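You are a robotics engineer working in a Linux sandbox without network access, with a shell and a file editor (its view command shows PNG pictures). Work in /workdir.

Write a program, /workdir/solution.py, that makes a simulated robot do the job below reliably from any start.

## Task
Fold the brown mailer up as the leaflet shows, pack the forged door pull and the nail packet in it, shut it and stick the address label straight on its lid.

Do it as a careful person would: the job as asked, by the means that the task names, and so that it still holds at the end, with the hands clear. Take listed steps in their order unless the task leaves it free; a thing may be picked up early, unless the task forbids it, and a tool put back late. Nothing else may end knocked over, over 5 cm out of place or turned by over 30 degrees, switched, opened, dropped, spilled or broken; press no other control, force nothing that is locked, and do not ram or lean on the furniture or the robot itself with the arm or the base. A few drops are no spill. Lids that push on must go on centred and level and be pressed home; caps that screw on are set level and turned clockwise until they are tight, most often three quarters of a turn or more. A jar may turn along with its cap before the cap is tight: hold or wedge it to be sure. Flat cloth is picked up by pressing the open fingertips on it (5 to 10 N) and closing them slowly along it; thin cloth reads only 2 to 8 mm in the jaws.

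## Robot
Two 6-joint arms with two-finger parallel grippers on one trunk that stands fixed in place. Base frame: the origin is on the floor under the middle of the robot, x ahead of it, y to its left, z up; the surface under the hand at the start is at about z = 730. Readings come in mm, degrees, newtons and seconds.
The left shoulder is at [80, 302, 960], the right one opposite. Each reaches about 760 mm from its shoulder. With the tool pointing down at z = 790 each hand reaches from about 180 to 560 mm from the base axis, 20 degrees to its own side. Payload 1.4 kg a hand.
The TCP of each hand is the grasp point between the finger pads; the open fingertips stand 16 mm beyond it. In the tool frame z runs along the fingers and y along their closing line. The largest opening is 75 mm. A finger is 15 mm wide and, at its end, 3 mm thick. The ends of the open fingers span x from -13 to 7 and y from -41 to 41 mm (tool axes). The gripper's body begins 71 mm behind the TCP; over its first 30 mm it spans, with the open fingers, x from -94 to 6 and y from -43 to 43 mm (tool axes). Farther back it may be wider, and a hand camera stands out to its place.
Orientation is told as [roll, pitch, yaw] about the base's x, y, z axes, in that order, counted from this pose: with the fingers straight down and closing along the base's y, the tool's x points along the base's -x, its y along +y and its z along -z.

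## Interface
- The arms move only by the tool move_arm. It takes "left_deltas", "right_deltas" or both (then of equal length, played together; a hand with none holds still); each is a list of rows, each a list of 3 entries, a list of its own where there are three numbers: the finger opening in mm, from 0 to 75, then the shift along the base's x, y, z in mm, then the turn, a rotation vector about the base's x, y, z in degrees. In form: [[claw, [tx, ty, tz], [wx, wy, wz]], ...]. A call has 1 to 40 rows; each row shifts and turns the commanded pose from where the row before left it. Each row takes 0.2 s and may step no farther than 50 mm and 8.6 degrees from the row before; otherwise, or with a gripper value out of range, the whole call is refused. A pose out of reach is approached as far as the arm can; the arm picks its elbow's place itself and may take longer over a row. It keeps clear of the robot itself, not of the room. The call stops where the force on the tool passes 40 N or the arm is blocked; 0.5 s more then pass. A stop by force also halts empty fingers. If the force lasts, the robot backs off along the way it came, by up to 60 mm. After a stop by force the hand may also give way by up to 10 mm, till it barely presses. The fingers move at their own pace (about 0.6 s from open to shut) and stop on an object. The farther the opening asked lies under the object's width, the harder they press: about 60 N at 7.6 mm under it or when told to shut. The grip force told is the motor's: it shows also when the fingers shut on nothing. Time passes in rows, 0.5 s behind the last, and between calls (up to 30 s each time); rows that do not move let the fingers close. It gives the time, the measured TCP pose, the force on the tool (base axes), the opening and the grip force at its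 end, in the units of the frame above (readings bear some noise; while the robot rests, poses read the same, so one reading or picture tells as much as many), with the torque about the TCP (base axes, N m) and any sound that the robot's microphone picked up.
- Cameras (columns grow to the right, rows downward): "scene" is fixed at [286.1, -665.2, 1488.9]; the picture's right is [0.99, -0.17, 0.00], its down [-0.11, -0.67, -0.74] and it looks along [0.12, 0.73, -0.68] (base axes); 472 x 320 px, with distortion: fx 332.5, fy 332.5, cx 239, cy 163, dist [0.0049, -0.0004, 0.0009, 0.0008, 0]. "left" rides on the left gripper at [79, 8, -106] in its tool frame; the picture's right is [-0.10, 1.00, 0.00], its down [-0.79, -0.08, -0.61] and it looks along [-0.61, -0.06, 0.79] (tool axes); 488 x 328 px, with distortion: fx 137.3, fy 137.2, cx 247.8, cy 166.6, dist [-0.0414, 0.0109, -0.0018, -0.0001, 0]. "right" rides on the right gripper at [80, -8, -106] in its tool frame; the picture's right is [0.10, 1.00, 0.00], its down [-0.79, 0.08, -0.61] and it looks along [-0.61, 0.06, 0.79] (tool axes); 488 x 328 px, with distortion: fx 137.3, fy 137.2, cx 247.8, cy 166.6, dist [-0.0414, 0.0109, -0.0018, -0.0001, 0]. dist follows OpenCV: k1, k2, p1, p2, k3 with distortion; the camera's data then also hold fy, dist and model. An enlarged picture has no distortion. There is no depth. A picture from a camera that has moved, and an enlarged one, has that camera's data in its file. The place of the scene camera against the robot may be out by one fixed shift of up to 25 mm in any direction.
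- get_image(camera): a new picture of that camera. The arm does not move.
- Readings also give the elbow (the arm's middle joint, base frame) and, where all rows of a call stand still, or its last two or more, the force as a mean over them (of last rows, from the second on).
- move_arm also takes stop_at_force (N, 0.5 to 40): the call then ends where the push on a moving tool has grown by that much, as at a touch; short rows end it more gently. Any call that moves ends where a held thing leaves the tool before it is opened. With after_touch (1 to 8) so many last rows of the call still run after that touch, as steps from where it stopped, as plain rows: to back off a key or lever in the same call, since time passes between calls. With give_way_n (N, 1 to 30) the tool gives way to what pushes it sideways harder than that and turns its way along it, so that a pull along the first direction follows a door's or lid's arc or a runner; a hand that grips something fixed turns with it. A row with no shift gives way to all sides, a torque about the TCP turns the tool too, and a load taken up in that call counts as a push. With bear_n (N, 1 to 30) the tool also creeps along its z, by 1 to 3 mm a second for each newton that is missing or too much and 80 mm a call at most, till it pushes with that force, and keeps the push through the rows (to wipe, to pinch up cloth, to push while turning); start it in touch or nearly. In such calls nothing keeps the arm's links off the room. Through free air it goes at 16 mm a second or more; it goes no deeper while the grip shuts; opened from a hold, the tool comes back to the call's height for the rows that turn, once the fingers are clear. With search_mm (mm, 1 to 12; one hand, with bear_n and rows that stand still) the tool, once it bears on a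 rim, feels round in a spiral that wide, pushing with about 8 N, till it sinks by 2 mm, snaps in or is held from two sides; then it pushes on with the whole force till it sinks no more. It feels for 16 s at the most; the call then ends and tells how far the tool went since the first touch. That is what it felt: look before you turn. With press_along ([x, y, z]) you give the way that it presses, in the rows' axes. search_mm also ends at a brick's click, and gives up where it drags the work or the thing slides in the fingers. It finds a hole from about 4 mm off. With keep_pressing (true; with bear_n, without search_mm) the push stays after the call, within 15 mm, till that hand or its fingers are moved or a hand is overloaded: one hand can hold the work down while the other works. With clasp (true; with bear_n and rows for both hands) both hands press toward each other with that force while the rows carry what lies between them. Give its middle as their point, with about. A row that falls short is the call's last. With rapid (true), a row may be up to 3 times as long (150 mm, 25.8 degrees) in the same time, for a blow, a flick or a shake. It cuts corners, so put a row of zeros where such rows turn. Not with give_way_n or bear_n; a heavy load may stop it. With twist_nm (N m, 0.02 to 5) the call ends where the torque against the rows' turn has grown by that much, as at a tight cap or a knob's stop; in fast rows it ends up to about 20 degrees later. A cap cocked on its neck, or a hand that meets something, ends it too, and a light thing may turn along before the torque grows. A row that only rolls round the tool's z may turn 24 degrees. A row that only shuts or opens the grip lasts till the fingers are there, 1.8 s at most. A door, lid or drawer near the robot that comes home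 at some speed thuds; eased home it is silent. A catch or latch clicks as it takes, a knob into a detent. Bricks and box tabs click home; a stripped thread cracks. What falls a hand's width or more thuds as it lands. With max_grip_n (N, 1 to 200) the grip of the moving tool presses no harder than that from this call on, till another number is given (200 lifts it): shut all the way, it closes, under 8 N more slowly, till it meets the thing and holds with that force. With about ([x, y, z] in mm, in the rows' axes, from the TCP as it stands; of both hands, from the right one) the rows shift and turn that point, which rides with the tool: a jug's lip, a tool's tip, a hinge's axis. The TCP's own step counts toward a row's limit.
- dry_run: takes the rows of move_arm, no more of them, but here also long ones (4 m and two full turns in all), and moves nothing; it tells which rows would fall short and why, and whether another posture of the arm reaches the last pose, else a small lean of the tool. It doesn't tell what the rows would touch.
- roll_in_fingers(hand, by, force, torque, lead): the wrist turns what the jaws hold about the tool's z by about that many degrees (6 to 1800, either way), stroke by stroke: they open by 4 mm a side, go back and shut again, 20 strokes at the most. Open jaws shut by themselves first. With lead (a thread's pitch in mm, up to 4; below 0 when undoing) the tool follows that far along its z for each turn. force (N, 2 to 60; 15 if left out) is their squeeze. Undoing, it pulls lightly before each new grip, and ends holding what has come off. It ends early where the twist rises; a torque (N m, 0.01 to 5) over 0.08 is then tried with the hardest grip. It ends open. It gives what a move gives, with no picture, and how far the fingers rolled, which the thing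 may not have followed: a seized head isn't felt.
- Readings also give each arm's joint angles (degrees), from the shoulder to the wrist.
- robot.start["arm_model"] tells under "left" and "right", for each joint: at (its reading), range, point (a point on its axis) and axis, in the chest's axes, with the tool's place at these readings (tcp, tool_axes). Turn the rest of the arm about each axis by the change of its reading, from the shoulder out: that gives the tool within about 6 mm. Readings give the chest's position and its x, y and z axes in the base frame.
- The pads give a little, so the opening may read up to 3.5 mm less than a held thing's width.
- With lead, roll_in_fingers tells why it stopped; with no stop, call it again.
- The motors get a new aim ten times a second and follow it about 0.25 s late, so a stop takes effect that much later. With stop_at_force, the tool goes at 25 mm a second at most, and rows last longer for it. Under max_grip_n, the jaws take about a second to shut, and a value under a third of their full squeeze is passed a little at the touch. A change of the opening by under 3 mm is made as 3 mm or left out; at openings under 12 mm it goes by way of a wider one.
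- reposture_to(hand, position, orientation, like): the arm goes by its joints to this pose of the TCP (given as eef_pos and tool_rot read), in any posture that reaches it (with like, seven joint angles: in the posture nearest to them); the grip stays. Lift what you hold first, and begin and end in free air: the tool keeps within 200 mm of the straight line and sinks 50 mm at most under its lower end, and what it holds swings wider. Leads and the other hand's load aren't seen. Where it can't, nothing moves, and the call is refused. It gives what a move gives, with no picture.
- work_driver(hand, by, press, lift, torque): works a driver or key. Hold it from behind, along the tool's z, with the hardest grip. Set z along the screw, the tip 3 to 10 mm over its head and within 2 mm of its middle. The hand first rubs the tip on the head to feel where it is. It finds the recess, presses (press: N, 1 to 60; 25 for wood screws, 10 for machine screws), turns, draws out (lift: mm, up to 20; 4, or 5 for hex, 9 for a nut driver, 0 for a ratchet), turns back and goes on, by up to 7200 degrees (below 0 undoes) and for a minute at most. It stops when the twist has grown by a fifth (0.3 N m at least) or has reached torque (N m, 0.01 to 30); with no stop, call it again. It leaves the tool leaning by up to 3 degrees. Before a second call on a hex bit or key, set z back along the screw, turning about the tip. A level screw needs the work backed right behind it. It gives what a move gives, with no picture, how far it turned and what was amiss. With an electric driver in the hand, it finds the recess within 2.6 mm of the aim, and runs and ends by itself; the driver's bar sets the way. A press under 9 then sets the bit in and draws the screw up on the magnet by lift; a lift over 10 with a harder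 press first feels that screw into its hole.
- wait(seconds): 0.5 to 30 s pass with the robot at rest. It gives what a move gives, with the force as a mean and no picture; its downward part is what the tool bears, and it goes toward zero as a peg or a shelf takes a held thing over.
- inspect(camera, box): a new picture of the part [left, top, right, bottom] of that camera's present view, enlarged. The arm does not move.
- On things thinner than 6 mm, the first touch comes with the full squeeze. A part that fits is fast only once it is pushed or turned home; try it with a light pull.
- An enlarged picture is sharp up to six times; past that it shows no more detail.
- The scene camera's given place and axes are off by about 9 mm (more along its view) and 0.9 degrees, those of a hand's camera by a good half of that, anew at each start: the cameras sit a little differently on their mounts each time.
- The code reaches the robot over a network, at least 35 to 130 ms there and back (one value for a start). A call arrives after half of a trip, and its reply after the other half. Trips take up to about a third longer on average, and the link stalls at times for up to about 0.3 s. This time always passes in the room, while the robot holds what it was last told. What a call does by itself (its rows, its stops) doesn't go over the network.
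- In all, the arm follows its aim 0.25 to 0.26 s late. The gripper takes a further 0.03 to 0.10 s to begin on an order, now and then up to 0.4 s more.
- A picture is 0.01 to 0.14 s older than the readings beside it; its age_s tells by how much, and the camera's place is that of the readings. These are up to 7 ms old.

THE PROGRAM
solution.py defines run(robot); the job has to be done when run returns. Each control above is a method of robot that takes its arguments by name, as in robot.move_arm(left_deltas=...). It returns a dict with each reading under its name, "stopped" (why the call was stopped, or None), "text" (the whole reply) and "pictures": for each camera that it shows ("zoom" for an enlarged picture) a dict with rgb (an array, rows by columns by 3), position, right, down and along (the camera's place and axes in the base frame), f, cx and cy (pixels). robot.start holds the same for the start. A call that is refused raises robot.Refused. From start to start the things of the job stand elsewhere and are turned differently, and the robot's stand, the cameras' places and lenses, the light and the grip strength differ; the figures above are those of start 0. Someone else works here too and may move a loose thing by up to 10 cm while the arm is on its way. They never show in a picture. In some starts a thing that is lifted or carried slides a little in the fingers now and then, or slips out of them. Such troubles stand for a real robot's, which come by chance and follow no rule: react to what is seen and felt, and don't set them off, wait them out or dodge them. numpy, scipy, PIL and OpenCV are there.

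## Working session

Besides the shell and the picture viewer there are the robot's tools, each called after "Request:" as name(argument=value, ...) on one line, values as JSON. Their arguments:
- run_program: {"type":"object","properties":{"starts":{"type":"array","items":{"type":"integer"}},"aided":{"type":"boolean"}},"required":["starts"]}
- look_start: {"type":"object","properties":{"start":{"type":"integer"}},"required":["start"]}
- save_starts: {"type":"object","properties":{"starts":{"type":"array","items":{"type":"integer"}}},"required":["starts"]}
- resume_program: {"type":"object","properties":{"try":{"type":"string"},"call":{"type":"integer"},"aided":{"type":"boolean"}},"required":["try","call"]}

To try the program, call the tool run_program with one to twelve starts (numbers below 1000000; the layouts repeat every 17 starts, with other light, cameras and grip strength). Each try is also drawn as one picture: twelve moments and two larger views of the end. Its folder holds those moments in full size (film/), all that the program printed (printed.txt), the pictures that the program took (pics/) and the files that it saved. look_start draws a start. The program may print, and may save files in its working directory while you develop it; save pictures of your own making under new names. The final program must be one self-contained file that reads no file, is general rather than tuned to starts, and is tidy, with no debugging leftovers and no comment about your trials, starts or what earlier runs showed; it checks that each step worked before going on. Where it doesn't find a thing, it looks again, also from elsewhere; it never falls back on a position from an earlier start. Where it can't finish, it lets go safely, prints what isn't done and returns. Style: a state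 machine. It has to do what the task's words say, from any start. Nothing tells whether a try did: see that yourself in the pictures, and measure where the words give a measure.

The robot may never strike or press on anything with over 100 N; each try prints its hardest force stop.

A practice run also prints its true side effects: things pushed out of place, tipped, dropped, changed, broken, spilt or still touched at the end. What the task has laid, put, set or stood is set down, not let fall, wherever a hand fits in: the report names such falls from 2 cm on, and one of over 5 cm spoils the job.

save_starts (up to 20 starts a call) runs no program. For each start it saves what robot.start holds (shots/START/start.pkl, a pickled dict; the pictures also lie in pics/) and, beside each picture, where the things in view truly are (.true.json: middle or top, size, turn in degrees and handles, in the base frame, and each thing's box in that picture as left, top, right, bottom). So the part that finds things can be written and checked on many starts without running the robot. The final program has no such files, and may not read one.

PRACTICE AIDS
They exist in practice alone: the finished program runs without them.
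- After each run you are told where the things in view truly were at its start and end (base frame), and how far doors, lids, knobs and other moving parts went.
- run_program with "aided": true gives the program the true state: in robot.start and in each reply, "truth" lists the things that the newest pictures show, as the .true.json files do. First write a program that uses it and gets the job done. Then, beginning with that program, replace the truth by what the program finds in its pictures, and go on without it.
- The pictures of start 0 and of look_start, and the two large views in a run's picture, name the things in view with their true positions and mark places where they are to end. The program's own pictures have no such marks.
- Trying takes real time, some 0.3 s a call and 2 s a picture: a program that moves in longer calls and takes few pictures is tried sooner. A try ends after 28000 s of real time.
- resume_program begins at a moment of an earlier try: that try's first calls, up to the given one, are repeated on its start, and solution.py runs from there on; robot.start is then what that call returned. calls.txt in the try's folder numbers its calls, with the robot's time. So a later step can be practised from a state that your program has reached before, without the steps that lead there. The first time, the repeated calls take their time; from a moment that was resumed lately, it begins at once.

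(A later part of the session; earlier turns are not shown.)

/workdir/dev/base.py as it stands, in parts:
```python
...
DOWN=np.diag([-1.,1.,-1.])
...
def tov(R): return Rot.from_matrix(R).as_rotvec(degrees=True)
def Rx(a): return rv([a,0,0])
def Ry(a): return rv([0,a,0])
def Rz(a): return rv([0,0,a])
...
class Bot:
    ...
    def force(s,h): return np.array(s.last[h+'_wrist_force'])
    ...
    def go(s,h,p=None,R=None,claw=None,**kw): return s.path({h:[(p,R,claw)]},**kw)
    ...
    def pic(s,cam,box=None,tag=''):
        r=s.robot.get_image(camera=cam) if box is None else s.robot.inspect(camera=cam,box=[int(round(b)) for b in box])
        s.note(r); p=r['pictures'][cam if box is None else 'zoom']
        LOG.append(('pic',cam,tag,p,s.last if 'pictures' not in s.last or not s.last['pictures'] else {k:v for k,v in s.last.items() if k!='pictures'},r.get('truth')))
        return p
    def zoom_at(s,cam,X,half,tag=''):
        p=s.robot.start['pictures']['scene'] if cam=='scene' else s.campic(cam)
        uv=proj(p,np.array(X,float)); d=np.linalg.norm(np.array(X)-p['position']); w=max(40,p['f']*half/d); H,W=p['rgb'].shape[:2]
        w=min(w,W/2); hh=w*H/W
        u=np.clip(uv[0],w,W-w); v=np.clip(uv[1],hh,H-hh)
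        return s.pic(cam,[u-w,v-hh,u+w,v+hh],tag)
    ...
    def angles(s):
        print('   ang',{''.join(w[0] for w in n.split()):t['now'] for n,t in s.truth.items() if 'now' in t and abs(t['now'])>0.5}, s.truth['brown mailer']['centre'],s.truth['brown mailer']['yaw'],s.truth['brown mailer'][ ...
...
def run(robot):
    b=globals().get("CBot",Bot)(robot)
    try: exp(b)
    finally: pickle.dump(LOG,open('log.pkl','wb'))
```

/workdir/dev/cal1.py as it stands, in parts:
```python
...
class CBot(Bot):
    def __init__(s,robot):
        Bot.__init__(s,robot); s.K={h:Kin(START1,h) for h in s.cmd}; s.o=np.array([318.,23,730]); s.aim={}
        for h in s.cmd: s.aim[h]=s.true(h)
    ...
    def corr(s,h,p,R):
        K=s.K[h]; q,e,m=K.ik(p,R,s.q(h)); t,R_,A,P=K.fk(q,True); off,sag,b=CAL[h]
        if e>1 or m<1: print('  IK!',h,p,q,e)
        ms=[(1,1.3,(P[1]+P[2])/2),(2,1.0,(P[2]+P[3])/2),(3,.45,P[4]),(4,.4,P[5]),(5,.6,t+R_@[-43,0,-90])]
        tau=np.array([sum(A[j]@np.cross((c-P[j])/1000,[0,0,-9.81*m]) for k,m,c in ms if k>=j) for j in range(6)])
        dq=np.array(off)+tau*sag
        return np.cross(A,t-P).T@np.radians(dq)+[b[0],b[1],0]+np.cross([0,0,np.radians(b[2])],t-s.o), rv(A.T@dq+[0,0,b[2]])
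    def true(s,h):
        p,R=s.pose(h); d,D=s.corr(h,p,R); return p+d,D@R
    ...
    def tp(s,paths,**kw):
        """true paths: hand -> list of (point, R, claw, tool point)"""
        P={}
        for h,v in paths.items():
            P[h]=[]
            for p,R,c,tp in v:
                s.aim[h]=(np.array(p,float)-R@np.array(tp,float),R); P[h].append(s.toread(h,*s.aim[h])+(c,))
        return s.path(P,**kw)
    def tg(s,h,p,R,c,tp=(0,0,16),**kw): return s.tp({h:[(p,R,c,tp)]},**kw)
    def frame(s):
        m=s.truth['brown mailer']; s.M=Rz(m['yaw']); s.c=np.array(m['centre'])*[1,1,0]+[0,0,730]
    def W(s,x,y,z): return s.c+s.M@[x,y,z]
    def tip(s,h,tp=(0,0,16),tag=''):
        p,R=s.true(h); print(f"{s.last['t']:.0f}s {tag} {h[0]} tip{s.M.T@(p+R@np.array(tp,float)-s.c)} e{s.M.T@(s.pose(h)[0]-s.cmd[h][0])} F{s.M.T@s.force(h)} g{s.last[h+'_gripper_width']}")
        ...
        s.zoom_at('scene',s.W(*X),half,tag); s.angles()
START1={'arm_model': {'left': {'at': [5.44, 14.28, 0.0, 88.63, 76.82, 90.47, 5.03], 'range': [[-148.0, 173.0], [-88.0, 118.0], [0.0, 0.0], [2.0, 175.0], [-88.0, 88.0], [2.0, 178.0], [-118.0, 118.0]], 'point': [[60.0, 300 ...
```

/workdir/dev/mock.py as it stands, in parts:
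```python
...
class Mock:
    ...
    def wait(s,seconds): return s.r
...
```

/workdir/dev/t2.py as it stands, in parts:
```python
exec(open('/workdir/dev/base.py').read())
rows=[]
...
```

View /workdir/v/m.png

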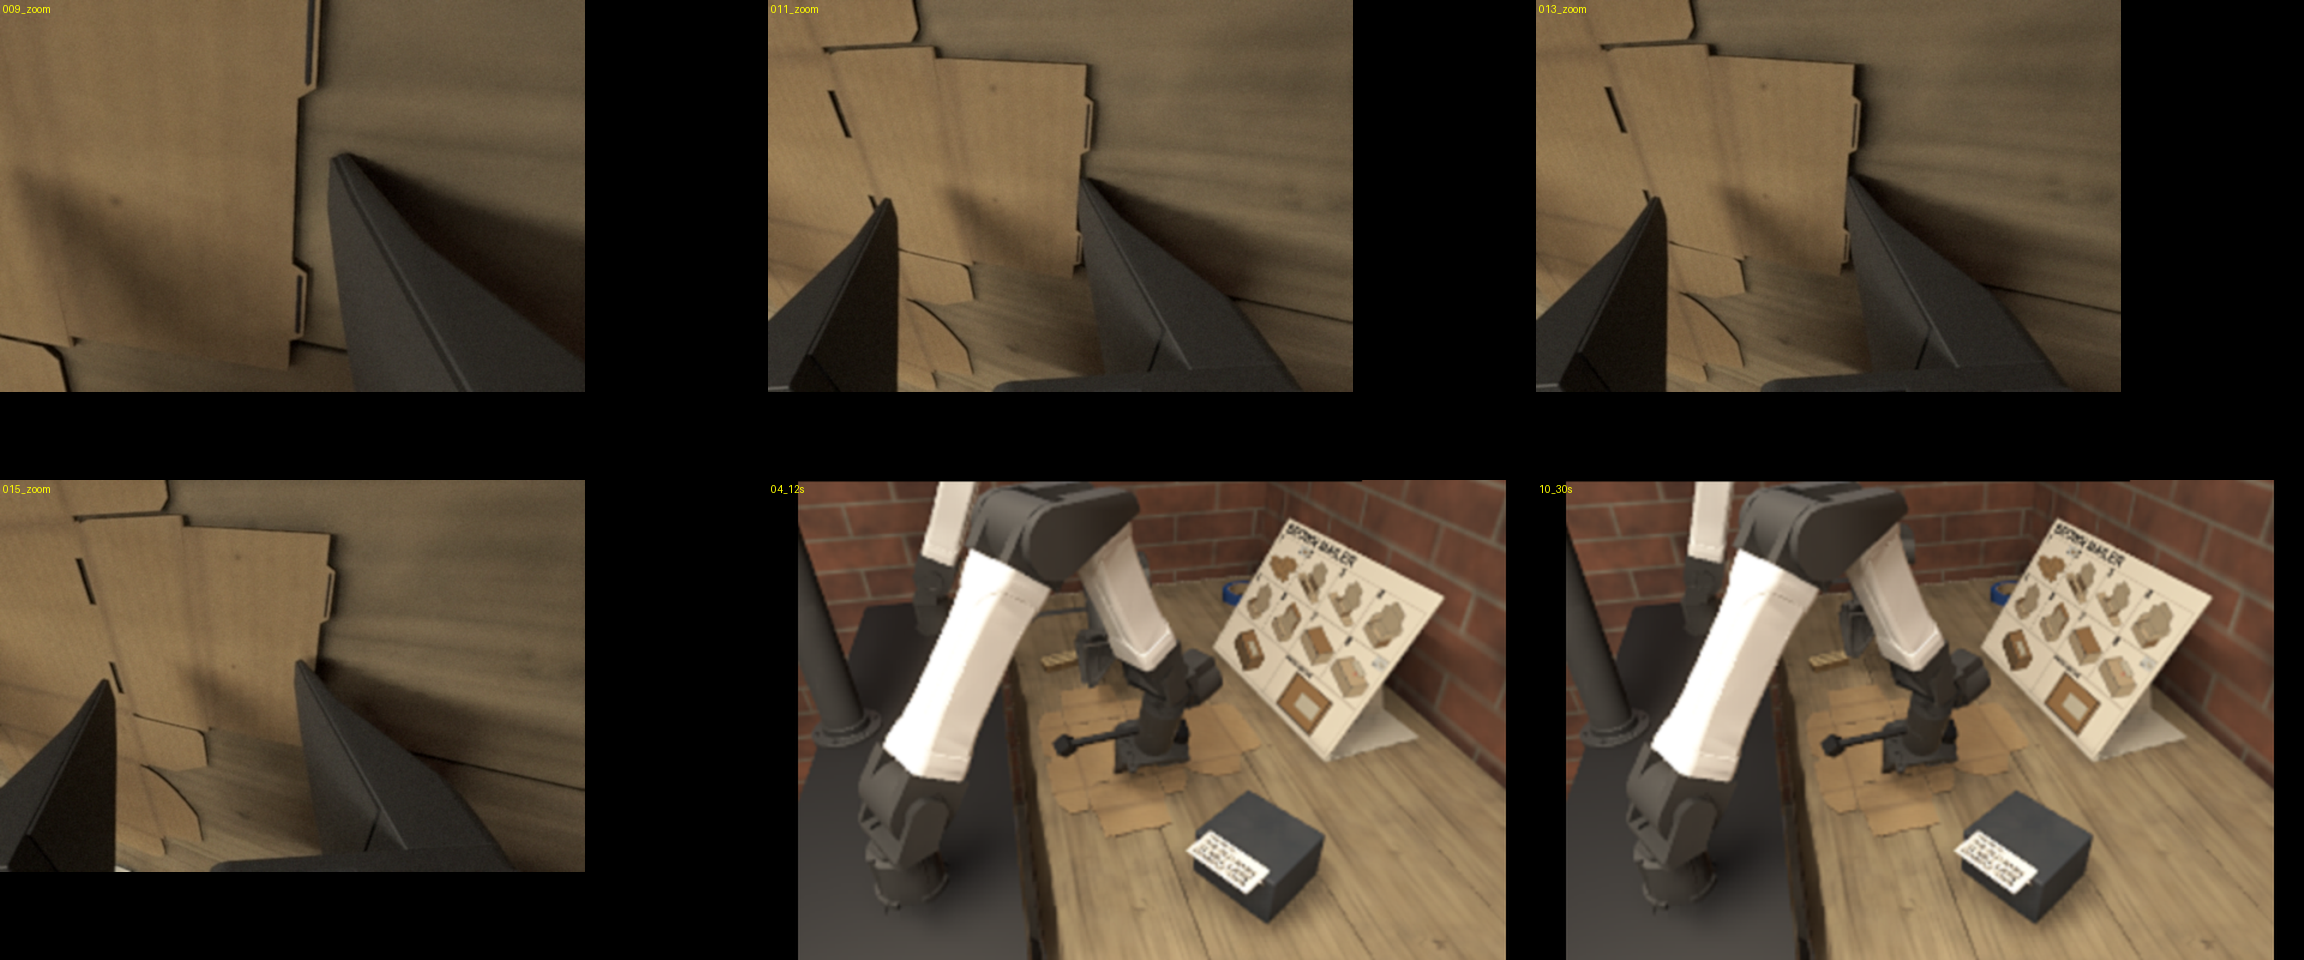

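```bash
cd /workdir; cat > dev/e3.py <<'E'
def exp(b):
    b.frame(); W=b.W
    RH=b.M@Ry(25)@Rz(90)@DOWN
    Rl=b.M@Ry(-25)@Rz(90)@DOWN; T=(0,37.5,16)
    b.tp({'right':[(W(65,0,60),RH,0,(0,0,16))],'left':[(W(-210,0,60),Rl,75,T)]})
    b.tp({'right':[(W(65,0,8),RH,0,(0,0,16))],'left':[(W(-202,0,8),Rl,75,T)]})
    b.tp({'right':[(W(65,0,-5),RH,0,(0,0,16))],'left':[(W(-202,0,0),Rl,75,T)]},speed=5)
    def L(pts,sp=4,pic=True):
        b.tp({'left':[(W(x,0,z),Rl,75,T) for x,z in pts]},speed=sp); b.tip('left',T)
        if pic: b.pic('left'); b.angles()
    L([(-192,0),(-186,1)],pic=False)
    L([(-184,4),(-183,10),(-183,16)])
    L([(-205,14),(-205,3),(-203,0)])
    L([(-185,1),(-180,3)])
    for pts in ([(-172,20),(-160,35)],[(-140,40),(-120,42)],[(-100,42),(-85,42)],[(-150,42),(-180,30)],[(-85,42),(-65,35)],[(-55,25)],[(-100,42),(-160,42)]): L(pts,8)
    b.robot.wait(seconds=5); b.pic('left'); b.angles()
    b.robot.wait(seconds=10); b.pic('left'); b.angles()
E
./mk e3
```

```text
mock ok 14 moves 28 s
```

Request:
run_program(starts=[1], aided=true)

```text
start 1: the program ran to its end; ended at 45 s after 28 calls; force stops 0; side effects: pc box is still touched; picture: runs/009_start1/film.png
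truly, at the start (base frame, mm): brown mailer middle [318.0, 23.0, 731.0], turned -88.0 degrees; forged door pull middle [439.0, 331.0, 744.0], turned 76.0 degrees; brown mailer inside top [322.0, 23.0, 733.0], turned -88.0 degrees; nail packet middle [279.0, 331.0, 739.0], turned -167.0 degrees; address label middle [395.0, -313.0, 805.0], turned -60.0 degrees; brown mailer front wall middle [238.0, 21.0, 731.0], turned to 0.0 degrees (shut 90.0, open 0.0); brown mailer right front ear middle [243.0, -88.0, 731.0], turned to -0.0 degrees (shut 90.0, open 0.0); brown mailer right outer wall middle [321.0, -91.0, 731.0], turned to -0.0 degrees (shut 90.0, open 0.0); brown mailer right wall top middle [322.0, -119.0, 731.0], turned to 0.0 degrees (shut 90.0, open 0.0); brown mailer right inner wall middle [323.0, -148.0, 731.0], turned to 0.0 degrees (shut 90.0, open 0.0); brown mailer right back ear middle [399.0, -82.0, 731.0], turned to 0.0 degrees (shut 90.0, open 0.0); brown mailer back wall middle [397.0, 26.0, 731.0], turned to -0.0 degrees (shut 90.0, open 0.0); brown mailer left inner wall middle [312.0, 194.0, 731.0], turned to 0.0 degrees (shut 90.0, open 0.0); brown mailer left front ear middle [236.0, 129.0, 731.0], turned to -0.0 degrees (shut 90.0, open 0.0); brown mailer left wall top middle [313.0, 166.0, 731.0], turned to 0.0 degrees (shut 90.0, open 0.0); brown mailer left outer wall middle [314.0, 137.0, 731.0], turned to -0.0 degrees (shut 90.0, open 0.0)
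truly, at the end (base frame, mm): brown mailer middle [317.0, 26.0, 731.0], turned -88.0 degrees; forged door pull middle [439.0, 331.0, 744.0], turned 76.0 degrees; brown mailer inside top [321.0, 26.0, 733.0], turned -88.0 degrees; nail packet middle [279.0, 331.0, 739.0], turned -167.0 degrees; address label middle [395.0, -313.0, 805.0], turned -60.0 degrees; brown mailer right outer wall middle [321.0, -88.0, 732.0], turned to 0.0 degrees (shut 90.0, open 0.0); brown mailer right wall top middle [322.0, -117.0, 732.0], turned to -0.0 degrees (shut 90.0, open 0.0); brown mailer left wall top middle [313.0, 169.0, 732.0], turned to -0.0 degrees (shut 90.0, open 0.0); brown mailer left outer wall middle [313.0, 140.0, 732.0], turned to -0.0 degrees (shut 90.0, open 0.0); brown mailer left inner wall middle [312.0, 197.0, 732.0], turned to 0.0 degrees (shut 90.0, open 0.0); brown mailer right back ear middle [399.0, -80.0, 732.0], turned to 0.0 degrees (shut 90.0, open 0.0); brown mailer right front ear middle [243.0, -85.0, 732.0], turned to 0.0 degrees (shut 90.0, open 0.0); brown mailer right inner wall middle [323.0, -145.0, 732.0], turned to -0.0 degrees (shut 90.0, open 0.0); brown mailer left back ear middle [392.0, 137.0, 732.0], turned to -0.0 degrees (shut 90.0, open 0.0); brown mailer left front ear middle [235.0, 132.0, 732.0], turned to -0.0 degrees (shut 90.0, open 0.0); brown mailer back wall middle [397.0, 29.0, 731.0], turned to 0.0 degrees (shut 90.0, open 0.0)
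truly, parts that move: brown mailer front wall turns from 90 (shut) to 0 (open) degrees: 0 at the start, 0 to 0 on the way, 0 at the end; brown mailer right front ear turns from 90 (shut) to 0 (open) degrees: -0 at the start, -0 to -0 on the way, 0 at the end; brown mailer right outer wall turns from 90 (shut) to 0 (open) degrees: -0 at the start, -0 to -0 on the way, 0 at the end; brown mailer right wall top turns from 90 (shut) to 0 (open) degrees: 0 at the start, 0 to 0 on the way, -0 at the end; brown mailer right inner wall turns from 90 (shut) to 0 (open) degrees: 0 at the start, 0 to 0 on the way, -0 at the end; brown mailer right back ear turns from 90 (shut) to 0 (open) degrees: 0 at the start, 0 to 0 on the way, 0 at the end; brown mailer back wall turns from 90 (shut) to 0 (open) degrees: -0 at the start, -0 to -0 on the way, 0 at the end; brown mailer left inner wall turns from 90 (shut) to 0 (open) degrees: 0 at the start, 0 to 0 on the way, 0 at the end
6s  l tip[-193.9   -0.9   -0.1] e[-6.9 -1.4 -1.9] F[-5.5 -1.   6.1] g75.0
7s  l tip[-184.7    0.8   12.6] e[-1.5  0.3 -3.7] F[-0.5  0.1 -4. ] g75.0
   ang {} [317.0, 25.0, 731.0] -88.0 0
10s  l tip[-204.5   -0.5    1.3] e[-1.1 -0.4  1. ] F[-1.4  0.5  2.3] g75.0
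   ang {} [317.0, 25.0, 731.0] -88.0 0
12s  l tip[-182.2   -2.1    1.4] e[-2.  -2.3 -1.6] F[-2.6  1.2 -1.6] g75.0
   ang {} [317.0, 25.0, 731.0] -88.0 0
14s  l tip[-159.7    0.6   33.2] e[ 0.2  0.2 -1.9] F[-0.1  0.7 -2.7] g75.0
   ang {} [317.0, 25.0, 731.0] -88.0 0
16s  l tip[-119.7   -1.6   43. ] e[ 0.1 -2.   1.3] F[-1.6 -5.   2.4] g75.0
   ang {} [317.0, 25.0, 731.0] -88.0 0
17s  l tip[-84.7  -1.9  43.8] e[ 0.1 -2.1  2.1] F[-1.4 -4.1  0.8] g75.0
   ang {} [317.0, 25.0, 731.0] -88.0 0
20s  l tip[-180.7    0.3   30.8] e[-0.3  0.6  0.4] F[ 0.1 -0.2  2.2] g75.0
   ang {} [317.0, 25.0, 731.0] -88.0 0
24s  l tip[-64.8  -3.1  36.6] e[ 0.1 -3.3  1.9] F[-2.7 -4.5  0.7] g75.0
   ang {} [317.0, 25.0, 731.0] -88.0 0
25s  l tip[-55.5  -3.5  26.1] e[-0.6 -3.6  1.4] F[-2.7 -4.3  1.9] g75.0
   ang {} [317.0, 26.0, 731.0] -88.0 0
29s  l tip[-161.     1.4   41.1] e[-0.7  1.6 -1.4] F[ 1.1  4.  -2.3] g75.0
   ang {} [317.0, 26.0, 731.0] -88.0 0
   ang {} [317.0, 26.0, 731.0] -88.0 0
   ang {} [317.0, 26.0, 731.0] -88.0 0
```

```bash
cd /workdir; cat > dev/e3.py <<'E'
def exp(b):
    b.frame(); W=b.W
    RH=b.M@Ry(10)@Rz(90)@DOWN
    Rl=b.M@Ry(-20)@Rz(90)@DOWN; T=(0,37.5,16)
    b.tp({'right':[(W(65,0,60),RH,0,(0,0,16))],'left':[(W(-210,0,60),Rl,75,T)]})
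    b.tp({'right':[(W(65,0,8),RH,0,(0,0,16))],'left':[(W(-199,0,8),Rl,75,T)]})
    b.tp({'right':[(W(65,0,-5),RH,0,(0,0,16))],'left':[(W(-199,0,2),Rl,75,T)]},speed=5)
    def L(pts,sp=4,pic=True):
        b.tp({'left':[(W(x,0,z),Rl,75,T) for x,z in pts]},speed=sp); b.tip('left',T)
        if pic: b.pic('left'); b.angles()
    def h(): return sum(b.truth['left '+n]['now'] for n in('inner wall','wall top','outer wall'))
    for k in range(4):
        L([(-200,-4)],pic=False)
        L([(-186,-3),(-185,1),(-183,5)])
        L([(-181,10),(-179,16)])
        if h()>8: break
        L([(-200,14),(-200,3)])
    for pts in ([(-172,20),(-160,35)],[(-140,40),(-120,42)],[(-150,42),(-180,30)],[(-100,42),(-85,42)],[(-150,42),(-180,30)],[(-85,42),(-65,35)],[(-55,25)],[(-100,42),(-160,42)]): L(pts,8)
    b.robot.wait(seconds=5); b.pic('left'); b.angles()
    b.robot.wait(seconds=10); b.pic('left'); b.angles()
E
./mk e3
```

```text
mock ok 27 moves 52 s
```

Request:
run_program(starts=[1], aided=true)

```text
start 1: the program ran to its end; ended at 45 s after 28 calls; force stops 0; side effects: pc box is still touched; picture: runs/010_start1/film.png
truly, at the start (base frame, mm): brown mailer middle [318.0, 23.0, 731.0], turned -88.0 degrees; forged door pull middle [439.0, 331.0, 744.0], turned 76.0 degrees; brown mailer inside top [322.0, 23.0, 733.0], turned -88.0 degrees; nail packet middle [279.0, 331.0, 739.0], turned -167.0 degrees; address label middle [395.0, -313.0, 805.0], turned -60.0 degrees; brown mailer front wall middle [238.0, 21.0, 731.0], turned to 0.0 degrees (shut 90.0, open 0.0); brown mailer right front ear middle [243.0, -88.0, 731.0], turned to -0.0 degrees (shut 90.0, open 0.0); brown mailer right outer wall middle [321.0, -91.0, 731.0], turned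 to -0.0 degrees (shut 90.0, open 0.0); brown mailer right wall top middle [322.0, -119.0, 731.0], turned to 0.0 degrees (shut 90.0, open 0.0); brown mailer right inner wall middle [323.0, -148.0, 731.0], turned to 0.0 degrees (shut 90.0, open 0.0); brown mailer right back ear middle [399.0, -82.0, 731.0], turned to 0.0 degrees (shut 90.0, open 0.0); brown mailer back wall middle [397.0, 26.0, 731.0], turned to -0.0 degrees (shut 90.0, open 0.0); brown mailer left inner wall middle [312.0, 194.0, 731.0], turned to 0.0 degrees (shut 90.0, open 0.0); brown mailer left front ear middle [236.0, 129.0, 731.0], turned to -0.0 degrees (shut 90.0, open 0.0); brown mailer left wall top middle [313.0, 166.0, 731.0], turned to 0.0 degrees (shut 90.0, open 0.0); brown mailer left outer wall middle [314.0, 137.0, 731.0], turned to -0.0 degrees (shut 90.0, open 0.0)
truly, at the end (base frame, mm): brown mailer middle [318.0, 24.0, 731.0], turned -88.0 degrees; forged door pull middle [439.0, 331.0, 744.0], turned 76.0 degrees; brown mailer inside top [322.0, 24.0, 733.0], turned -88.0 degrees; nail packet middle [279.0, 331.0, 739.0], turned -167.0 degrees; address label middle [395.0, -313.0, 805.0], turned -60.0 degrees; brown mailer right outer wall middle [321.0, -90.0, 731.0], turned to 0.0 degrees (shut 90.0, open 0.0); brown mailer left wall top middle [313.0, 166.0, 732.0], turned to -0.4 degrees (shut 90.0, open 0.0); brown mailer left outer wall middle [314.0, 138.0, 732.0], turned to 0.6 degrees (shut 90.0, open 0.0); brown mailer right wall top middle [322.0, -119.0, 732.0], turned to -0.0 degrees (shut 90.0, open 0.0); brown mailer left inner wall middle [312.0, 195.0, 732.0], turned to -0.3 degrees (shut 90.0, open 0.0); brown mailer right front ear middle [243.0, -87.0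, 732.0], turned to 0.0 degrees (shut 90.0, open 0.0); brown mailer right back ear middle [399.0, -82.0, 732.0], turned to 0.0 degrees (shut 90.0, open 0.0); brown mailer right inner wall middle [323.0, -147.0, 732.0], turned to -0.0 degrees (shut 90.0, open 0.0); brown mailer front wall middle [238.0, 21.0, 732.0], turned to 0.0 degrees (shut 90.0, open 0.0); brown mailer left front ear middle [236.0, 129.0, 732.0], turned to -0.0 degrees (shut 90.0, open 0.0); brown mailer left back ear middle [392.0, 134.0, 732.0], turned to -0.0 degrees (shut 90.0, open 0.0)
truly, parts that move: brown mailer front wall turns from 90 (shut) to 0 (open) degrees: 0 at the start, 0 to 0 on the way, 0 at the end; brown mailer right front ear turns from 90 (shut) to 0 (open) degrees: -0 at the start, -0 to -0 on the way, 0 at the end; brown mailer right outer wall turns from 90 (shut) to 0 (open) degrees: -0 at the start, -0 to -0 on the way, 0 at the end; brown mailer right wall top turns from 90 (shut) to 0 (open) degrees: 0 at the start, 0 to 0 on the way, -0 at the end; brown mailer right inner wall turns from 90 (shut) to 0 (open) degrees: 0 at the start, 0 to 0 on the way, -0 at the end; brown mailer right back ear turns from 90 (shut) to 0 (open) degrees: 0 at the start, 0 to 0 on the way, 0 at the end; brown mailer back wall turns from 90 (shut) to 0 (open) degrees: -0 at the start, -0 to -0 on the way, 0 at the end; brown mailer left inner wall turns from 90 (shut) to 0 (open) degrees: 0 at the start, -0.3 to 3.9 on the way, -0.3 at the end
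5s  l tip[-202.1   -0.6   -2.7] e[-1.8 -0.6  0.9] F[-0.  -0.2  4.2] g75.0
7s  l tip[-193.7   -1.2    1.4] e[-9.5 -2.  -4.9] F[-4.9  1.1 -4.5] g75.0
   ang {'low': 1.5} [318.0, 23.0, 731.0] -88.0 0
9s  l tip[-192.5   -1.6   11.8] e[-11.9  -2.6  -5.9] F[-6.8  0.  -3.3] g75.0
   ang {'liw': 3.9, 'lwt': 4.2, 'low': 3.5} [318.0, 23.0, 731.0] -88.0 0
10s  l tip[-162.5    0.9   32.2] e[-2.2  0.4 -3.2] F[-1.6  1.1 -3.1] g75.0
   ang {'low': 0.7} [318.0, 23.0, 731.0] -88.0 0
12s  l tip[-120.1    0.8   41.9] e[-0.2  0.4  0.1] F[-2.  -5.2  0.6] g75.0
   ang {'low': 0.7} [318.0, 23.0, 731.0] -88.0 0
14s  l tip[-180.7   -1.2   30.8] e[-0.4 -0.6  0.5] F[ 1.3 -0.4  2.5] g75.0
   ang {'low': 0.7} [318.0, 23.0, 731.0] -88.0 0
17s  l tip[-84.3  -0.3  43. ] e[ 0.4 -0.7  1.4] F[-3.  -3.7  0.8] g75.0
   ang {'low': 0.7} [318.0, 23.0, 731.0] -88.0 0
20s  l tip[-181.2   -0.8   31.2] e[-0.8 -0.3  0.7] F[ 0.2 -0.9  1.8] g75.0
   ang {'low': 0.7} [318.0, 23.0, 731.0] -88.0 0
24s  l tip[-65.   -3.9  36.3] e[-0.  -3.9  1.5] F[-3.3 -4.5  1.5] g75.0
   ang {'low': 0.6} [318.0, 23.0, 731.0] -88.0 0
25s  l tip[-55.4  -4.   26.5] e[-0.5 -4.   1.7] F[-3.5 -3.8  2.2] g75.0
   ang {'low': 0.6} [318.0, 23.0, 731.0] -88.0 0
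29s  l tip[-160.5    0.6   40.4] e[-0.2  1.  -2.2] F[ 1.8  3.7 -2.4] g75.0
   ang {'low': 0.6} [318.0, 23.0, 731.0] -88.0 0
   ang {'low': 0.6} [318.0, 24.0, 731.0] -88.0 0
   ang {'low': 0.6} [318.0, 24.0, 731.0] -88.0 0
```

```bash
cd /workdir; cat > dev/e3.py <<'E'
def exp(b):
    b.frame(); W=b.W
    RH=b.M@Ry(15)@Rz(90)@DOWN
    Rl=b.M@Ry(-10)@Rx(20)@DOWN; T=(0,-37.5,16); X=-60
    b.tp({'right':[(W(78,-20,60),RH,0,(0,0,16))],'left':[(W(X,-112,60),Rl,75,T)]})
    b.tp({'right':[(W(78,-20,8),RH,0,(0,0,16))],'left':[(W(X,-110,8),Rl,75,T)]})
    b.tp({'right':[(W(78,-20,-6),RH,0,(0,0,16))],'left':[(W(X,-110,2),Rl,75,T)]},speed=5)
    def L(pts,sp=4,pic=True):
        b.tp({'left':[(W(X,y,z),Rl,75,T) for y,z in pts]},speed=sp); b.tip('left',T)
        if pic: b.pic('left'); b.angles()
    def h(): return b.truth['front wall']['now']
    arc=lambda a,r:(-54-r*np.cos(np.radians(a)),r*np.sin(np.radians(a)))
    L([(-110,-5)],pic=False)
    L([(-98,-4),(-97,2)])
    for a in (15,30,45):
        L([arc(a-7,43),arc(a,43)])
    L([arc(45,70),arc(20,70),(-115,0)])
    L([(-98,0),arc(30,40),arc(60,40)],8)
    L([arc(20,70)],8)
    L([arc(20,45),arc(60,40),arc(90,40)],8)
    L([arc(30,70)],8)
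    L([arc(30,45),arc(60,40),arc(90,40),arc(120,40)],8)
    L([arc(80,45),arc(50,70)],8)
    b.robot.wait(seconds=5); b.pic('left'); b.angles()
    b.robot.wait(seconds=10); b.pic('left'); b.angles()
E
./mk e3
```

```text
mock ok 15 moves 32 s
```

Request:
run_program(starts=[1], aided=true)

```text
start 1: the program ran to its end; ended at 45 s after 30 calls; force stops 0; side effects: none; picture: runs/011_start1/film.png
truly, at the start (base frame, mm): brown mailer middle [318.0, 23.0, 731.0], turned -88.0 degrees; forged door pull middle [439.0, 331.0, 744.0], turned 76.0 degrees; brown mailer inside top [322.0, 23.0, 733.0], turned -88.0 degrees; nail packet middle [279.0, 331.0, 739.0], turned -167.0 degrees; address label middle [395.0, -313.0, 805.0], turned -60.0 degrees; brown mailer front wall middle [238.0, 21.0, 731.0], turned to 0.0 degrees (shut 90.0, open 0.0); brown mailer right front ear middle [243.0, -88.0, 731.0], turned to -0.0 degrees (shut 90.0, open 0.0); brown mailer right outer wall middle [321.0, -91.0, 731.0], turned to -0.0 degrees (shut 90.0, open 0.0); brown mailer right wall top middle [322.0, -119.0, 731.0], turned to 0.0 degrees (shut 90.0, open 0.0); brown mailer right inner wall middle [323.0, -148.0, 731.0], turned to 0.0 degrees (shut 90.0, open 0.0); brown mailer right back ear middle [399.0, -82.0, 731.0], turned to 0.0 degrees (shut 90.0, open 0.0); brown mailer back wall middle [397.0, 26.0, 731.0], turned to -0.0 degrees (shut 90.0, open 0.0); brown mailer left inner wall middle [312.0, 194.0, 731.0], turned to 0.0 degrees (shut 90.0, open 0.0); brown mailer left front ear middle [236.0, 129.0, 731.0], turned to -0.0 degrees (shut 90.0, open 0.0); brown mailer left wall top middle [313.0, 166.0, 731.0], turned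 to 0.0 degrees (shut 90.0, open 0.0); brown mailer left outer wall middle [314.0, 137.0, 731.0], turned to -0.0 degrees (shut 90.0, open 0.0)
truly, at the end (base frame, mm): brown mailer middle [319.0, 23.0, 732.0], turned -88.0 degrees; forged door pull middle [439.0, 331.0, 744.0], turned 76.0 degrees; brown mailer inside top [323.0, 23.0, 733.0], turned -88.0 degrees; nail packet middle [279.0, 331.0, 739.0], turned -167.0 degrees; address label middle [395.0, -313.0, 805.0], turned -60.0 degrees; brown mailer right outer wall middle [323.0, -91.0, 732.0], turned to -0.0 degrees (shut 90.0, open 0.0); brown mailer right wall top middle [324.0, -120.0, 732.0], turned to -0.0 degrees (shut 90.0, open 0.0); brown mailer right front ear middle [245.0, -88.0, 732.0], turned to -0.0 degrees (shut 90.0, open 0.0); brown mailer left front ear middle [238.0, 129.0, 732.0], turned to 0.1 degrees (shut 90.0, open 0.0); brown mailer front wall middle [240.0, 20.0, 732.0], turned to -0.1 degrees (shut 90.0, open 0.0); brown mailer right inner wall middle [325.0, -148.0, 732.0], turned to -0.0 degrees (shut 90.0, open 0.0); brown mailer right back ear middle [401.0, -83.0, 732.0], turned to 0.0 degrees (shut 90.0, open 0.0); brown mailer left outer wall middle [315.0, 137.0, 732.0], turned to 0.0 degrees (shut 90.0, open 0.0); brown mailer left wall top middle [315.0, 166.0, 732.0], turned to -0.0 degrees (shut 90.0, open 0.0); brown mailer back wall middle [399.0, 26.0, 732.0], turned to 0.0 degrees (shut 90.0, open 0.0); brown mailer left inner wall middle [314.0, 194.0, 732.0], turned to -0.0 degrees (shut 90.0, open 0.0)
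truly, parts that move: brown mailer front wall turns from 90 (shut) to 0 (open) degrees: 0 at the start, -0.1 to 0 on the way, -0.1 at the end; brown mailer right front ear turns from 90 (shut) to 0 (open) degrees: -0 at the start, -0 to -0 on the way, -0 at the end; brown mailer right outer wall turns from 90 (shut) to 0 (open) degrees: -0 at the start, -0 to -0 on the way, -0 at the end; brown mailer right wall top turns from 90 (shut) to 0 (open) degrees: 0 at the start, 0 to 0 on the way, -0 at the end; brown mailer right inner wall turns from 90 (shut) to 0 (open) degrees: 0 at the start, 0 to 0 on the way, -0 at the end; brown mailer right back ear turns from 90 (shut) to 0 (open) degrees: 0 at the start, 0 to 0 on the way, 0 at the end; brown mailer back wall turns from 90 (shut) to 0 (open) degrees: -0 at the start, -0 to -0 on the way, 0 at the end; brown mailer left inner wall turns from 90 (shut) to 0 (open) degrees: 0 at the start, 0 to 0 on the way, -0 at the end
ort by 4.0 mm and 0.0 degrees)
  stopped None
  ! left hand out of reach, approached as far as the arm can row 1 (row 1: the arm would meet the robot's body; short by 4.0 mm and 0.0 degrees)
  stopped None
6s  l tip[ -67.3 -107.2   68.1] e[0. 0. 0.] F[-1.9  0.2  4.1] g75.0
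  ! left hand out of reach, approached as far as the arm can row 1 (row 1: the arm would meet the robot's body; short by 4.0 mm and 0.0 degrees)
  stopped None
6s  l tip[ -67.3 -107.2   68.1] e[0. 0. 0.] F[-1.2  0.9  3.7] g75.0
   ang {} [318.0, 23.0, 731.0] -88.0 0
  ! left hand out of reach, approached as far as the arm can row 1 (row 1: the arm would meet the robot's body; short by 4.0 mm and 0.0 degrees)
  stopped None
7s  l tip[ -67.3 -107.3   68.1] e[0. 0. 0.] F[-2.   0.3  3.2] g75.0
   ang {} [318.0, 23.0, 731.0] -88.0 0
  ! left hand out of reach, approached as far as the arm can row 1 (row 1: the arm would meet the robot's body; short by 4.0 mm and 0.0 degrees)
  stopped None
8s  l tip[ -67.3 -107.3   68. ] e[0. 0. 0.] F[-1.6  0.9  3.2] g75.0
   ang {} [318.0, 23.0, 731.0] -88.0 0
12s  l tip[-59.3 -83.   29. ] e[ 0.4  1.1 -1.2] F[-0.6 -1.2 -1.8] g75.0
   ang {} [318.0, 23.0, 731.0] -88.0 0
  ! left hand out of reach, approached as far as the arm can row 9 (row 9: the arm would meet the robot's body; short by 3.0 mm and 0.0 degrees)
  stopped None
14s  l tip[ -58.7 -103.1   45.1] e[0. 0. 0.] F[1.1 3.3 1.7] g75.0
   ang {} [318.0, 23.0, 731.0] -88.0 0
17s  l tip[-59.6 -73.   33.3] e[-0.1  0.7 -0.9] F[ 1.2 -0.9 -3.4] g75.0
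   ang {} [319.0, 23.0, 732.0] -88.0 0
  ! left hand out of reach, approached as far as the arm can row 5 (row 5: the arm would meet the robot's body; short by 8.0 mm and 0.0 degrees)
  stopped None
19s  l tip[ -62.4 -103.5   27.2] e[0. 0. 0.] F[ 2.8  3.1 -2.8] g75.0
   ang {} [319.0, 23.0, 732.0] -88.0 0
21s  l tip[-57.5 -51.6  41.6] e[1.6 2.1 1.9] F[-2.9 -3.2  1.4] g75.0
   ang {} [319.0, 23.0, 732.0] -88.0 0
  ! left hand out of reach, approached as far as the arm can row 7 (row 7: the arm would meet the robot's body; short by 4.0 mm and 0.0 degrees)
  stopped None
23s  l tip[ -59.8 -104.3   36. ] e[0. 0. 0.] F[ 2.7  3.9 -2.3] g75.0
   ang {} [319.0, 23.0, 732.0] -88.0 0
26s  l tip[-58.3 -32.6  37.5] e[1.  1.  3.4] F[-3.4 -3.7  1. ] g75.0
   ang {} [319.0, 23.0, 732.0] -88.0 0
29s  l tip[-55.7 -96.7  54. ] e[4.  2.2 0.3] F[ 4.1  3.3 -1.8] g75.0
   ang {} [319.0, 23.0, 732.0] -88.0 0
   ang {} [319.0, 23.0, 732.0] -88.0 0
   ang {} [319.0, 23.0, 732.0] -88.0 0
```

```bash
cd /workdir
python3 - <<'E'
import pickle
s=open('/workdir/dev/cal1.py').read().split('\n')
s[0]="CAL={'left':([-0.61,0.48,-0.99,0.94,-0.62,-0.83],[0,-.02,.37,.42,.08,.03],[6.79,-0.27,-0.37]),'right':([0.1,0.34,-0.65,-0.66,0.6,-3.47],[0,-.03,.25,.37,.28,.03],[0.67,0.8,0.01])}"
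s=[l for l in s if not l.startswith('START1')]
st=pickle.load(open('/workdir/shots/9/start.pkl','rb'))
t='\n'.join(s).replace('[318.,23,730]','[415.,78,730]').replace("s.aim={}","s.aim={}; s.dz={'left':0,'right':0}").replace("+[b[0],b[1],0]","+[b[0],b[1],s.dz[h]]")
t+='''    def touch(s,h,p,R,c,tp=(0,0,16),zs=0):
        """descend over p until it presses; sets dz so that the tip reads zs there"""
        p=np.array(p,float); s.tg(h,p+[0,0,10],R,c,tp); F0=None
        for k in range(12):
            s.tg(h,p+[0,0,6-2.5*k],R,c,tp); f=s.force(h)[2]
            F0=f if F0 is None else F0
            if f>6: break
        a,B=s.true(h); z=(a+B@np.array(tp,float))[2]-730+(f-3)*0.08; s.dz[h]+=zs-z; print('touch',h,round(zs-z,1),f)
'''
t+='START1='+repr({k:st[k] for k in('arm_model','chest axes','chest position')})+'\n'
open('/workdir/dev/cal1.py','w').write(t)
b=open('/workdir/dev/base.py').read()
b=b.replace("                break\n        return r","                if not kw.get('stop_at_force') and not getattr(s,'lenient',0): raise SystemExit\n                break\n        return r").replace("    finally: pickle","    except SystemExit: print('ABORT')\n    finally: pickle")
open('/workdir/dev/base.py','w').write(b)
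e=open('/workdir/dev/e3.py').read()
e=e.replace("    b.tp({'right':[(W(78,-20,-6),RH,0,(0,0,16))],'left':[(W(X,-110,2),Rl,75,T)]},speed=5)\n","    b.touch('right',W(78,-20,2),RH,0,zs=2.6); b.tg('right',W(78,-20,-5),RH,0); b.touch('left',W(X,-110,0),Rl,75,T)\n").replace("    L([(-110,-5)],pic=False)\n    L([(-98,-4),(-97,2)])","    L([(-97,-2),(-96,3)])").replace("(-115,0)]","(-115,1)]").replace("(-98,0)","(-98,1)")
open('/workdir/dev/e3.py','w').write(e)
E
sed -i 's/${2:-1}/${2:-9}/' mk; ./mk e3
```

```text
mock ok 40 moves 52 s
```

Request:
run_program(starts=[9], aided=true)

```text
start 9: the program ran to its end; ended at 56 s after 39 calls; force stops 0; side effects: pc box is still touched; picture: runs/012_start9/film.png
truly, at the start (base frame, mm): brown mailer middle [415.0, 78.0, 731.0], turned -111.0 degrees; forged door pull middle [519.0, 365.0, 744.0], turned 118.0 degrees; brown mailer inside top [419.0, 77.0, 733.0], turned -111.0 degrees; nail packet middle [407.0, 354.0, 739.0], turned 157.0 degrees; address label middle [586.0, -218.0, 805.0], turned -87.0 degrees; brown mailer left front ear middle [381.0, 207.0, 731.0], turned to -0.0 degrees (shut 90.0, open 0.0); brown mailer right front ear middle [303.0, 5.0, 731.0], turned to -0.0 degrees (shut 90.0, open 0.0); brown mailer left inner wall middle [477.0, 238.0, 731.0], turned to 0.0 degrees (shut 90.0, open 0.0); brown mailer right inner wall middle [353.0, -82.0, 731.0], turned to 0.0 degrees (shut 90.0, open 0.0); brown mailer left wall top middle [466.0, 211.0, 731.0], turned to 0.0 degrees (shut 90.0, open 0.0); brown mailer right wall top middle [363.0, -55.0, 731.0], turned to 0.0 degrees (shut 90.0, open 0.0); brown mailer left outer wall middle [456.0, 184.0, 731.0],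 turned to -0.0 degrees (shut 90.0, open 0.0); brown mailer right outer wall middle [374.0, -28.0, 731.0], turned to -0.0 degrees (shut 90.0, open 0.0); brown mailer front wall middle [341.0, 107.0, 731.0], turned to 0.0 degrees (shut 90.0, open 0.0); brown mailer right back ear middle [449.0, -51.0, 731.0], turned to 0.0 degrees (shut 90.0, open 0.0); brown mailer left back ear middle [527.0, 151.0, 731.0], turned to 0.0 degrees (shut 90.0, open 0.0)
truly, at the end (base frame, mm): brown mailer middle [415.0, 79.0, 731.0], turned -111.0 degrees; forged door pull middle [519.0, 365.0, 744.0], turned 118.0 degrees; brown mailer inside top [419.0, 77.0, 733.0], turned -111.0 degrees; nail packet middle [407.0, 354.0, 739.0], turned 157.0 degrees; address label middle [586.0, -218.0, 805.0], turned -87.0 degrees; brown mailer right outer wall middle [374.0, -27.0, 731.0], turned to 0.0 degrees (shut 90.0, open 0.0); brown mailer right wall top middle [363.0, -54.0, 732.0], turned to -0.0 degrees (shut 90.0, open 0.0); brown mailer right front ear middle [303.0, 6.0, 732.0], turned to 0.0 degrees (shut 90.0, open 0.0); brown mailer right inner wall middle [353.0, -81.0, 732.0], turned to -0.0 degrees (shut 90.0, open 0.0); brown mailer left front ear middle [382.0, 208.0, 732.0], turned to -0.0 degrees (shut 90.0, open 0.0); brown mailer right back ear middle [449.0, -50.0, 731.0], turned to 0.0 degrees (shut 90.0, open 0.0); brown mailer front wall middle [342.0, 108.0, 732.0], turned to 0.0 degrees (shut 90.0, open 0.0); brown mailer left outer wall middle [457.0, 185.0, 732.0], turned to -0.0 degrees (shut 90.0, open 0.0); brown mailer back wall middle [490.0, 50.0, 732.0], turned to 0.0 degrees (shut 90.0, open 0.0); brown mailer left wall top middle [467.0, 212.0, 732.0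], turned to -0.0 degrees (shut 90.0, open 0.0); brown mailer left inner wall middle [478.0, 238.0, 732.0], turned to -0.0 degrees (shut 90.0, open 0.0)
truly, parts that move: brown mailer left front ear turns from 90 (shut) to 0 (open) degrees: -0 at the start, -0 to -0 on the way, -0 at the end; brown mailer right front ear turns from 90 (shut) to 0 (open) degrees: -0 at the start, -0 to -0 on the way, 0 at the end; brown mailer left inner wall turns from 90 (shut) to 0 (open) degrees: 0 at the start, 0 to 0 on the way, -0 at the end; brown mailer right inner wall turns from 90 (shut) to 0 (open) degrees: 0 at the start, 0 to 0 on the way, -0 at the end; brown mailer left wall top turns from 90 (shut) to 0 (open) degrees: 0 at the start, 0 to 0 on the way, -0 at the end; brown mailer right wall top turns from 90 (shut) to 0 (open) degrees: 0 at the start, 0 to 0 on the way, -0 at the end; brown mailer left outer wall turns from 90 (shut) to 0 (open) degrees: -0 at the start, -0 to -0 on the way, -0 at the end; brown mailer right outer wall turns from 90 (shut) to 0 (open) degrees: -0 at the start, -0 to -0 on the way, 0 at the end
touch right 0.5 6.1
touch left -2.2 8.8
15s  l tip[ -63.6 -110.1   -0.3] e[ -4.1 -13.2  -5.2] F[ 0.6 -5.5  4.7] g75.1
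   ang {} [415.0, 78.0, 731.0] -111.0 0
16s  l tip[-61.9 -95.3   9.1] e[-2.3 -0.  -1.9] F[ 0.6 -0.5 -4.2] g75.1
   ang {} [415.0, 78.0, 731.0] -111.0 0
18s  l tip[-61.2 -91.   19.8] e[-1.5  0.  -1.6] F[ 0.5  0.9 -4.3] g75.1
   ang {} [415.0, 78.0, 731.0] -111.0 0
19s  l tip[-61.9 -83.8  29.5] e[-2.2  0.4 -0.7] F[ 1.5  0.9 -4.5] g75.1
   ang {} [415.0, 78.0, 731.0] -111.0 0
24s  l tip[ -61.3 -116.     1.6] e[-1.2 -0.9  0.6] F[-0.3 -1.7  2.2] g75.1
   ang {} [415.0, 78.0, 731.0] -111.0 0
27s  l tip[-61.1 -72.5  34.2] e[-1.4  1.4 -0.3] F[ 0.3  1.9 -2.9] g75.1
   ang {} [415.0, 78.0, 731.0] -111.0 0
29s  l tip[ -62.6 -121.    23.3] e[-2.5 -0.9 -1. ] F[-0.3  4.6 -2.3] g75.1
   ang {} [415.0, 79.0, 731.0] -111.0 0
31s  l tip[-62.1 -50.3  40.5] e[-2.5  3.4  1. ] F[-0.1 -5.6  0.8] g75.1
   ang {} [415.0, 79.0, 731.0] -111.0 0
34s  l tip[ -62.3 -115.8   34.1] e[-2.1 -0.8 -1.3] F[-0.2  4.5 -2.9] g75.1
   ang {} [415.0, 79.0, 731.0] -111.0 0
37s  l tip[-62.  -30.9  35.7] e[-2.3  2.9  1.5] F[-0.1 -5.6  1.5] g75.1
   ang {} [415.0, 79.0, 731.0] -111.0 0
39s  l tip[-62.9 -99.1  52.3] e[-2.7  0.1 -1.7] F[-0.3  4.6 -1. ] g75.1
   ang {} [415.0, 79.0, 731.0] -111.0 0
   ang {} [415.0, 79.0, 731.0] -111.0 0
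   ang {} [415.0, 79.0, 731.0] -111.0 0
```

```bash
cd /workdir; cat > dev/e3.py <<'E'
def exp(b):
    b.frame(); W=b.W; X=-45; b.dz['left']=-2
    b.tg('right',[330,-250,900],DOWN,0)
    Rl=lambda a:b.M@Rx(-a)@DOWN
    def st(): b.tip('left',(0,b.last['left_gripper_width']/2,16)); print('   grip',b.last['left_grip_force']); b.zoom_at('left',W(X,-80,10),110); b.angles()
    b.tg('left',W(X,-80,50),Rl(-2.5),64); b.tg('left',W(X,-80,8),Rl(-2.5),64); b.tg('left',W(X,-80,-4),Rl(-2.5),64,speed=4); st()
    b.tp({'left':[(W(X,-78,-4),Rl(-2.5),40,(0,0,16))]*4},max_grip_n=4); st()
    w=b.last['left_gripper_width']; p,R=b.true('left'); y=(b.M.T@(p+R@[0,w/2,16]-b.c))[1]
    for a in (8,20,35,50):
        b.tg('left',W(X,y,-3),Rl(a),40,(0,w/2,16),turn=3); st()
    b.tg('left',W(X,y,-3),Rl(50),75,(0,37.5,16)); b.go('left');st()
    b.tg('left',W(X,y,40),Rl(0),75,(0,37.5,16)); st()
    b.robot.wait(seconds=8); st()
E
./mk e3
```

```text
mock ok 12 moves 20 sMOCK reach 9 left (np.float64(-21.039386954648506), array([ 31.4,  86. ,  30.9, 109. ,  83.1, -82.3]))
MOCK reach 10 left (np.float64(-44.39534524651904), array([ 31.6, 104.7,  -8.7, 132.4,  82.7, -82.5]))
MOCK reach 11 left (np.float64(-44.39534524651904), array([ 31.6, 104.7,  -8.7, 132.4,  82.7, -82.5]))
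MOCK reach 12 left (np.float64(-94.94459910385548), array([ 36.5, 128.5, -92.9, 143.3,  90.6, -74. ]))
```

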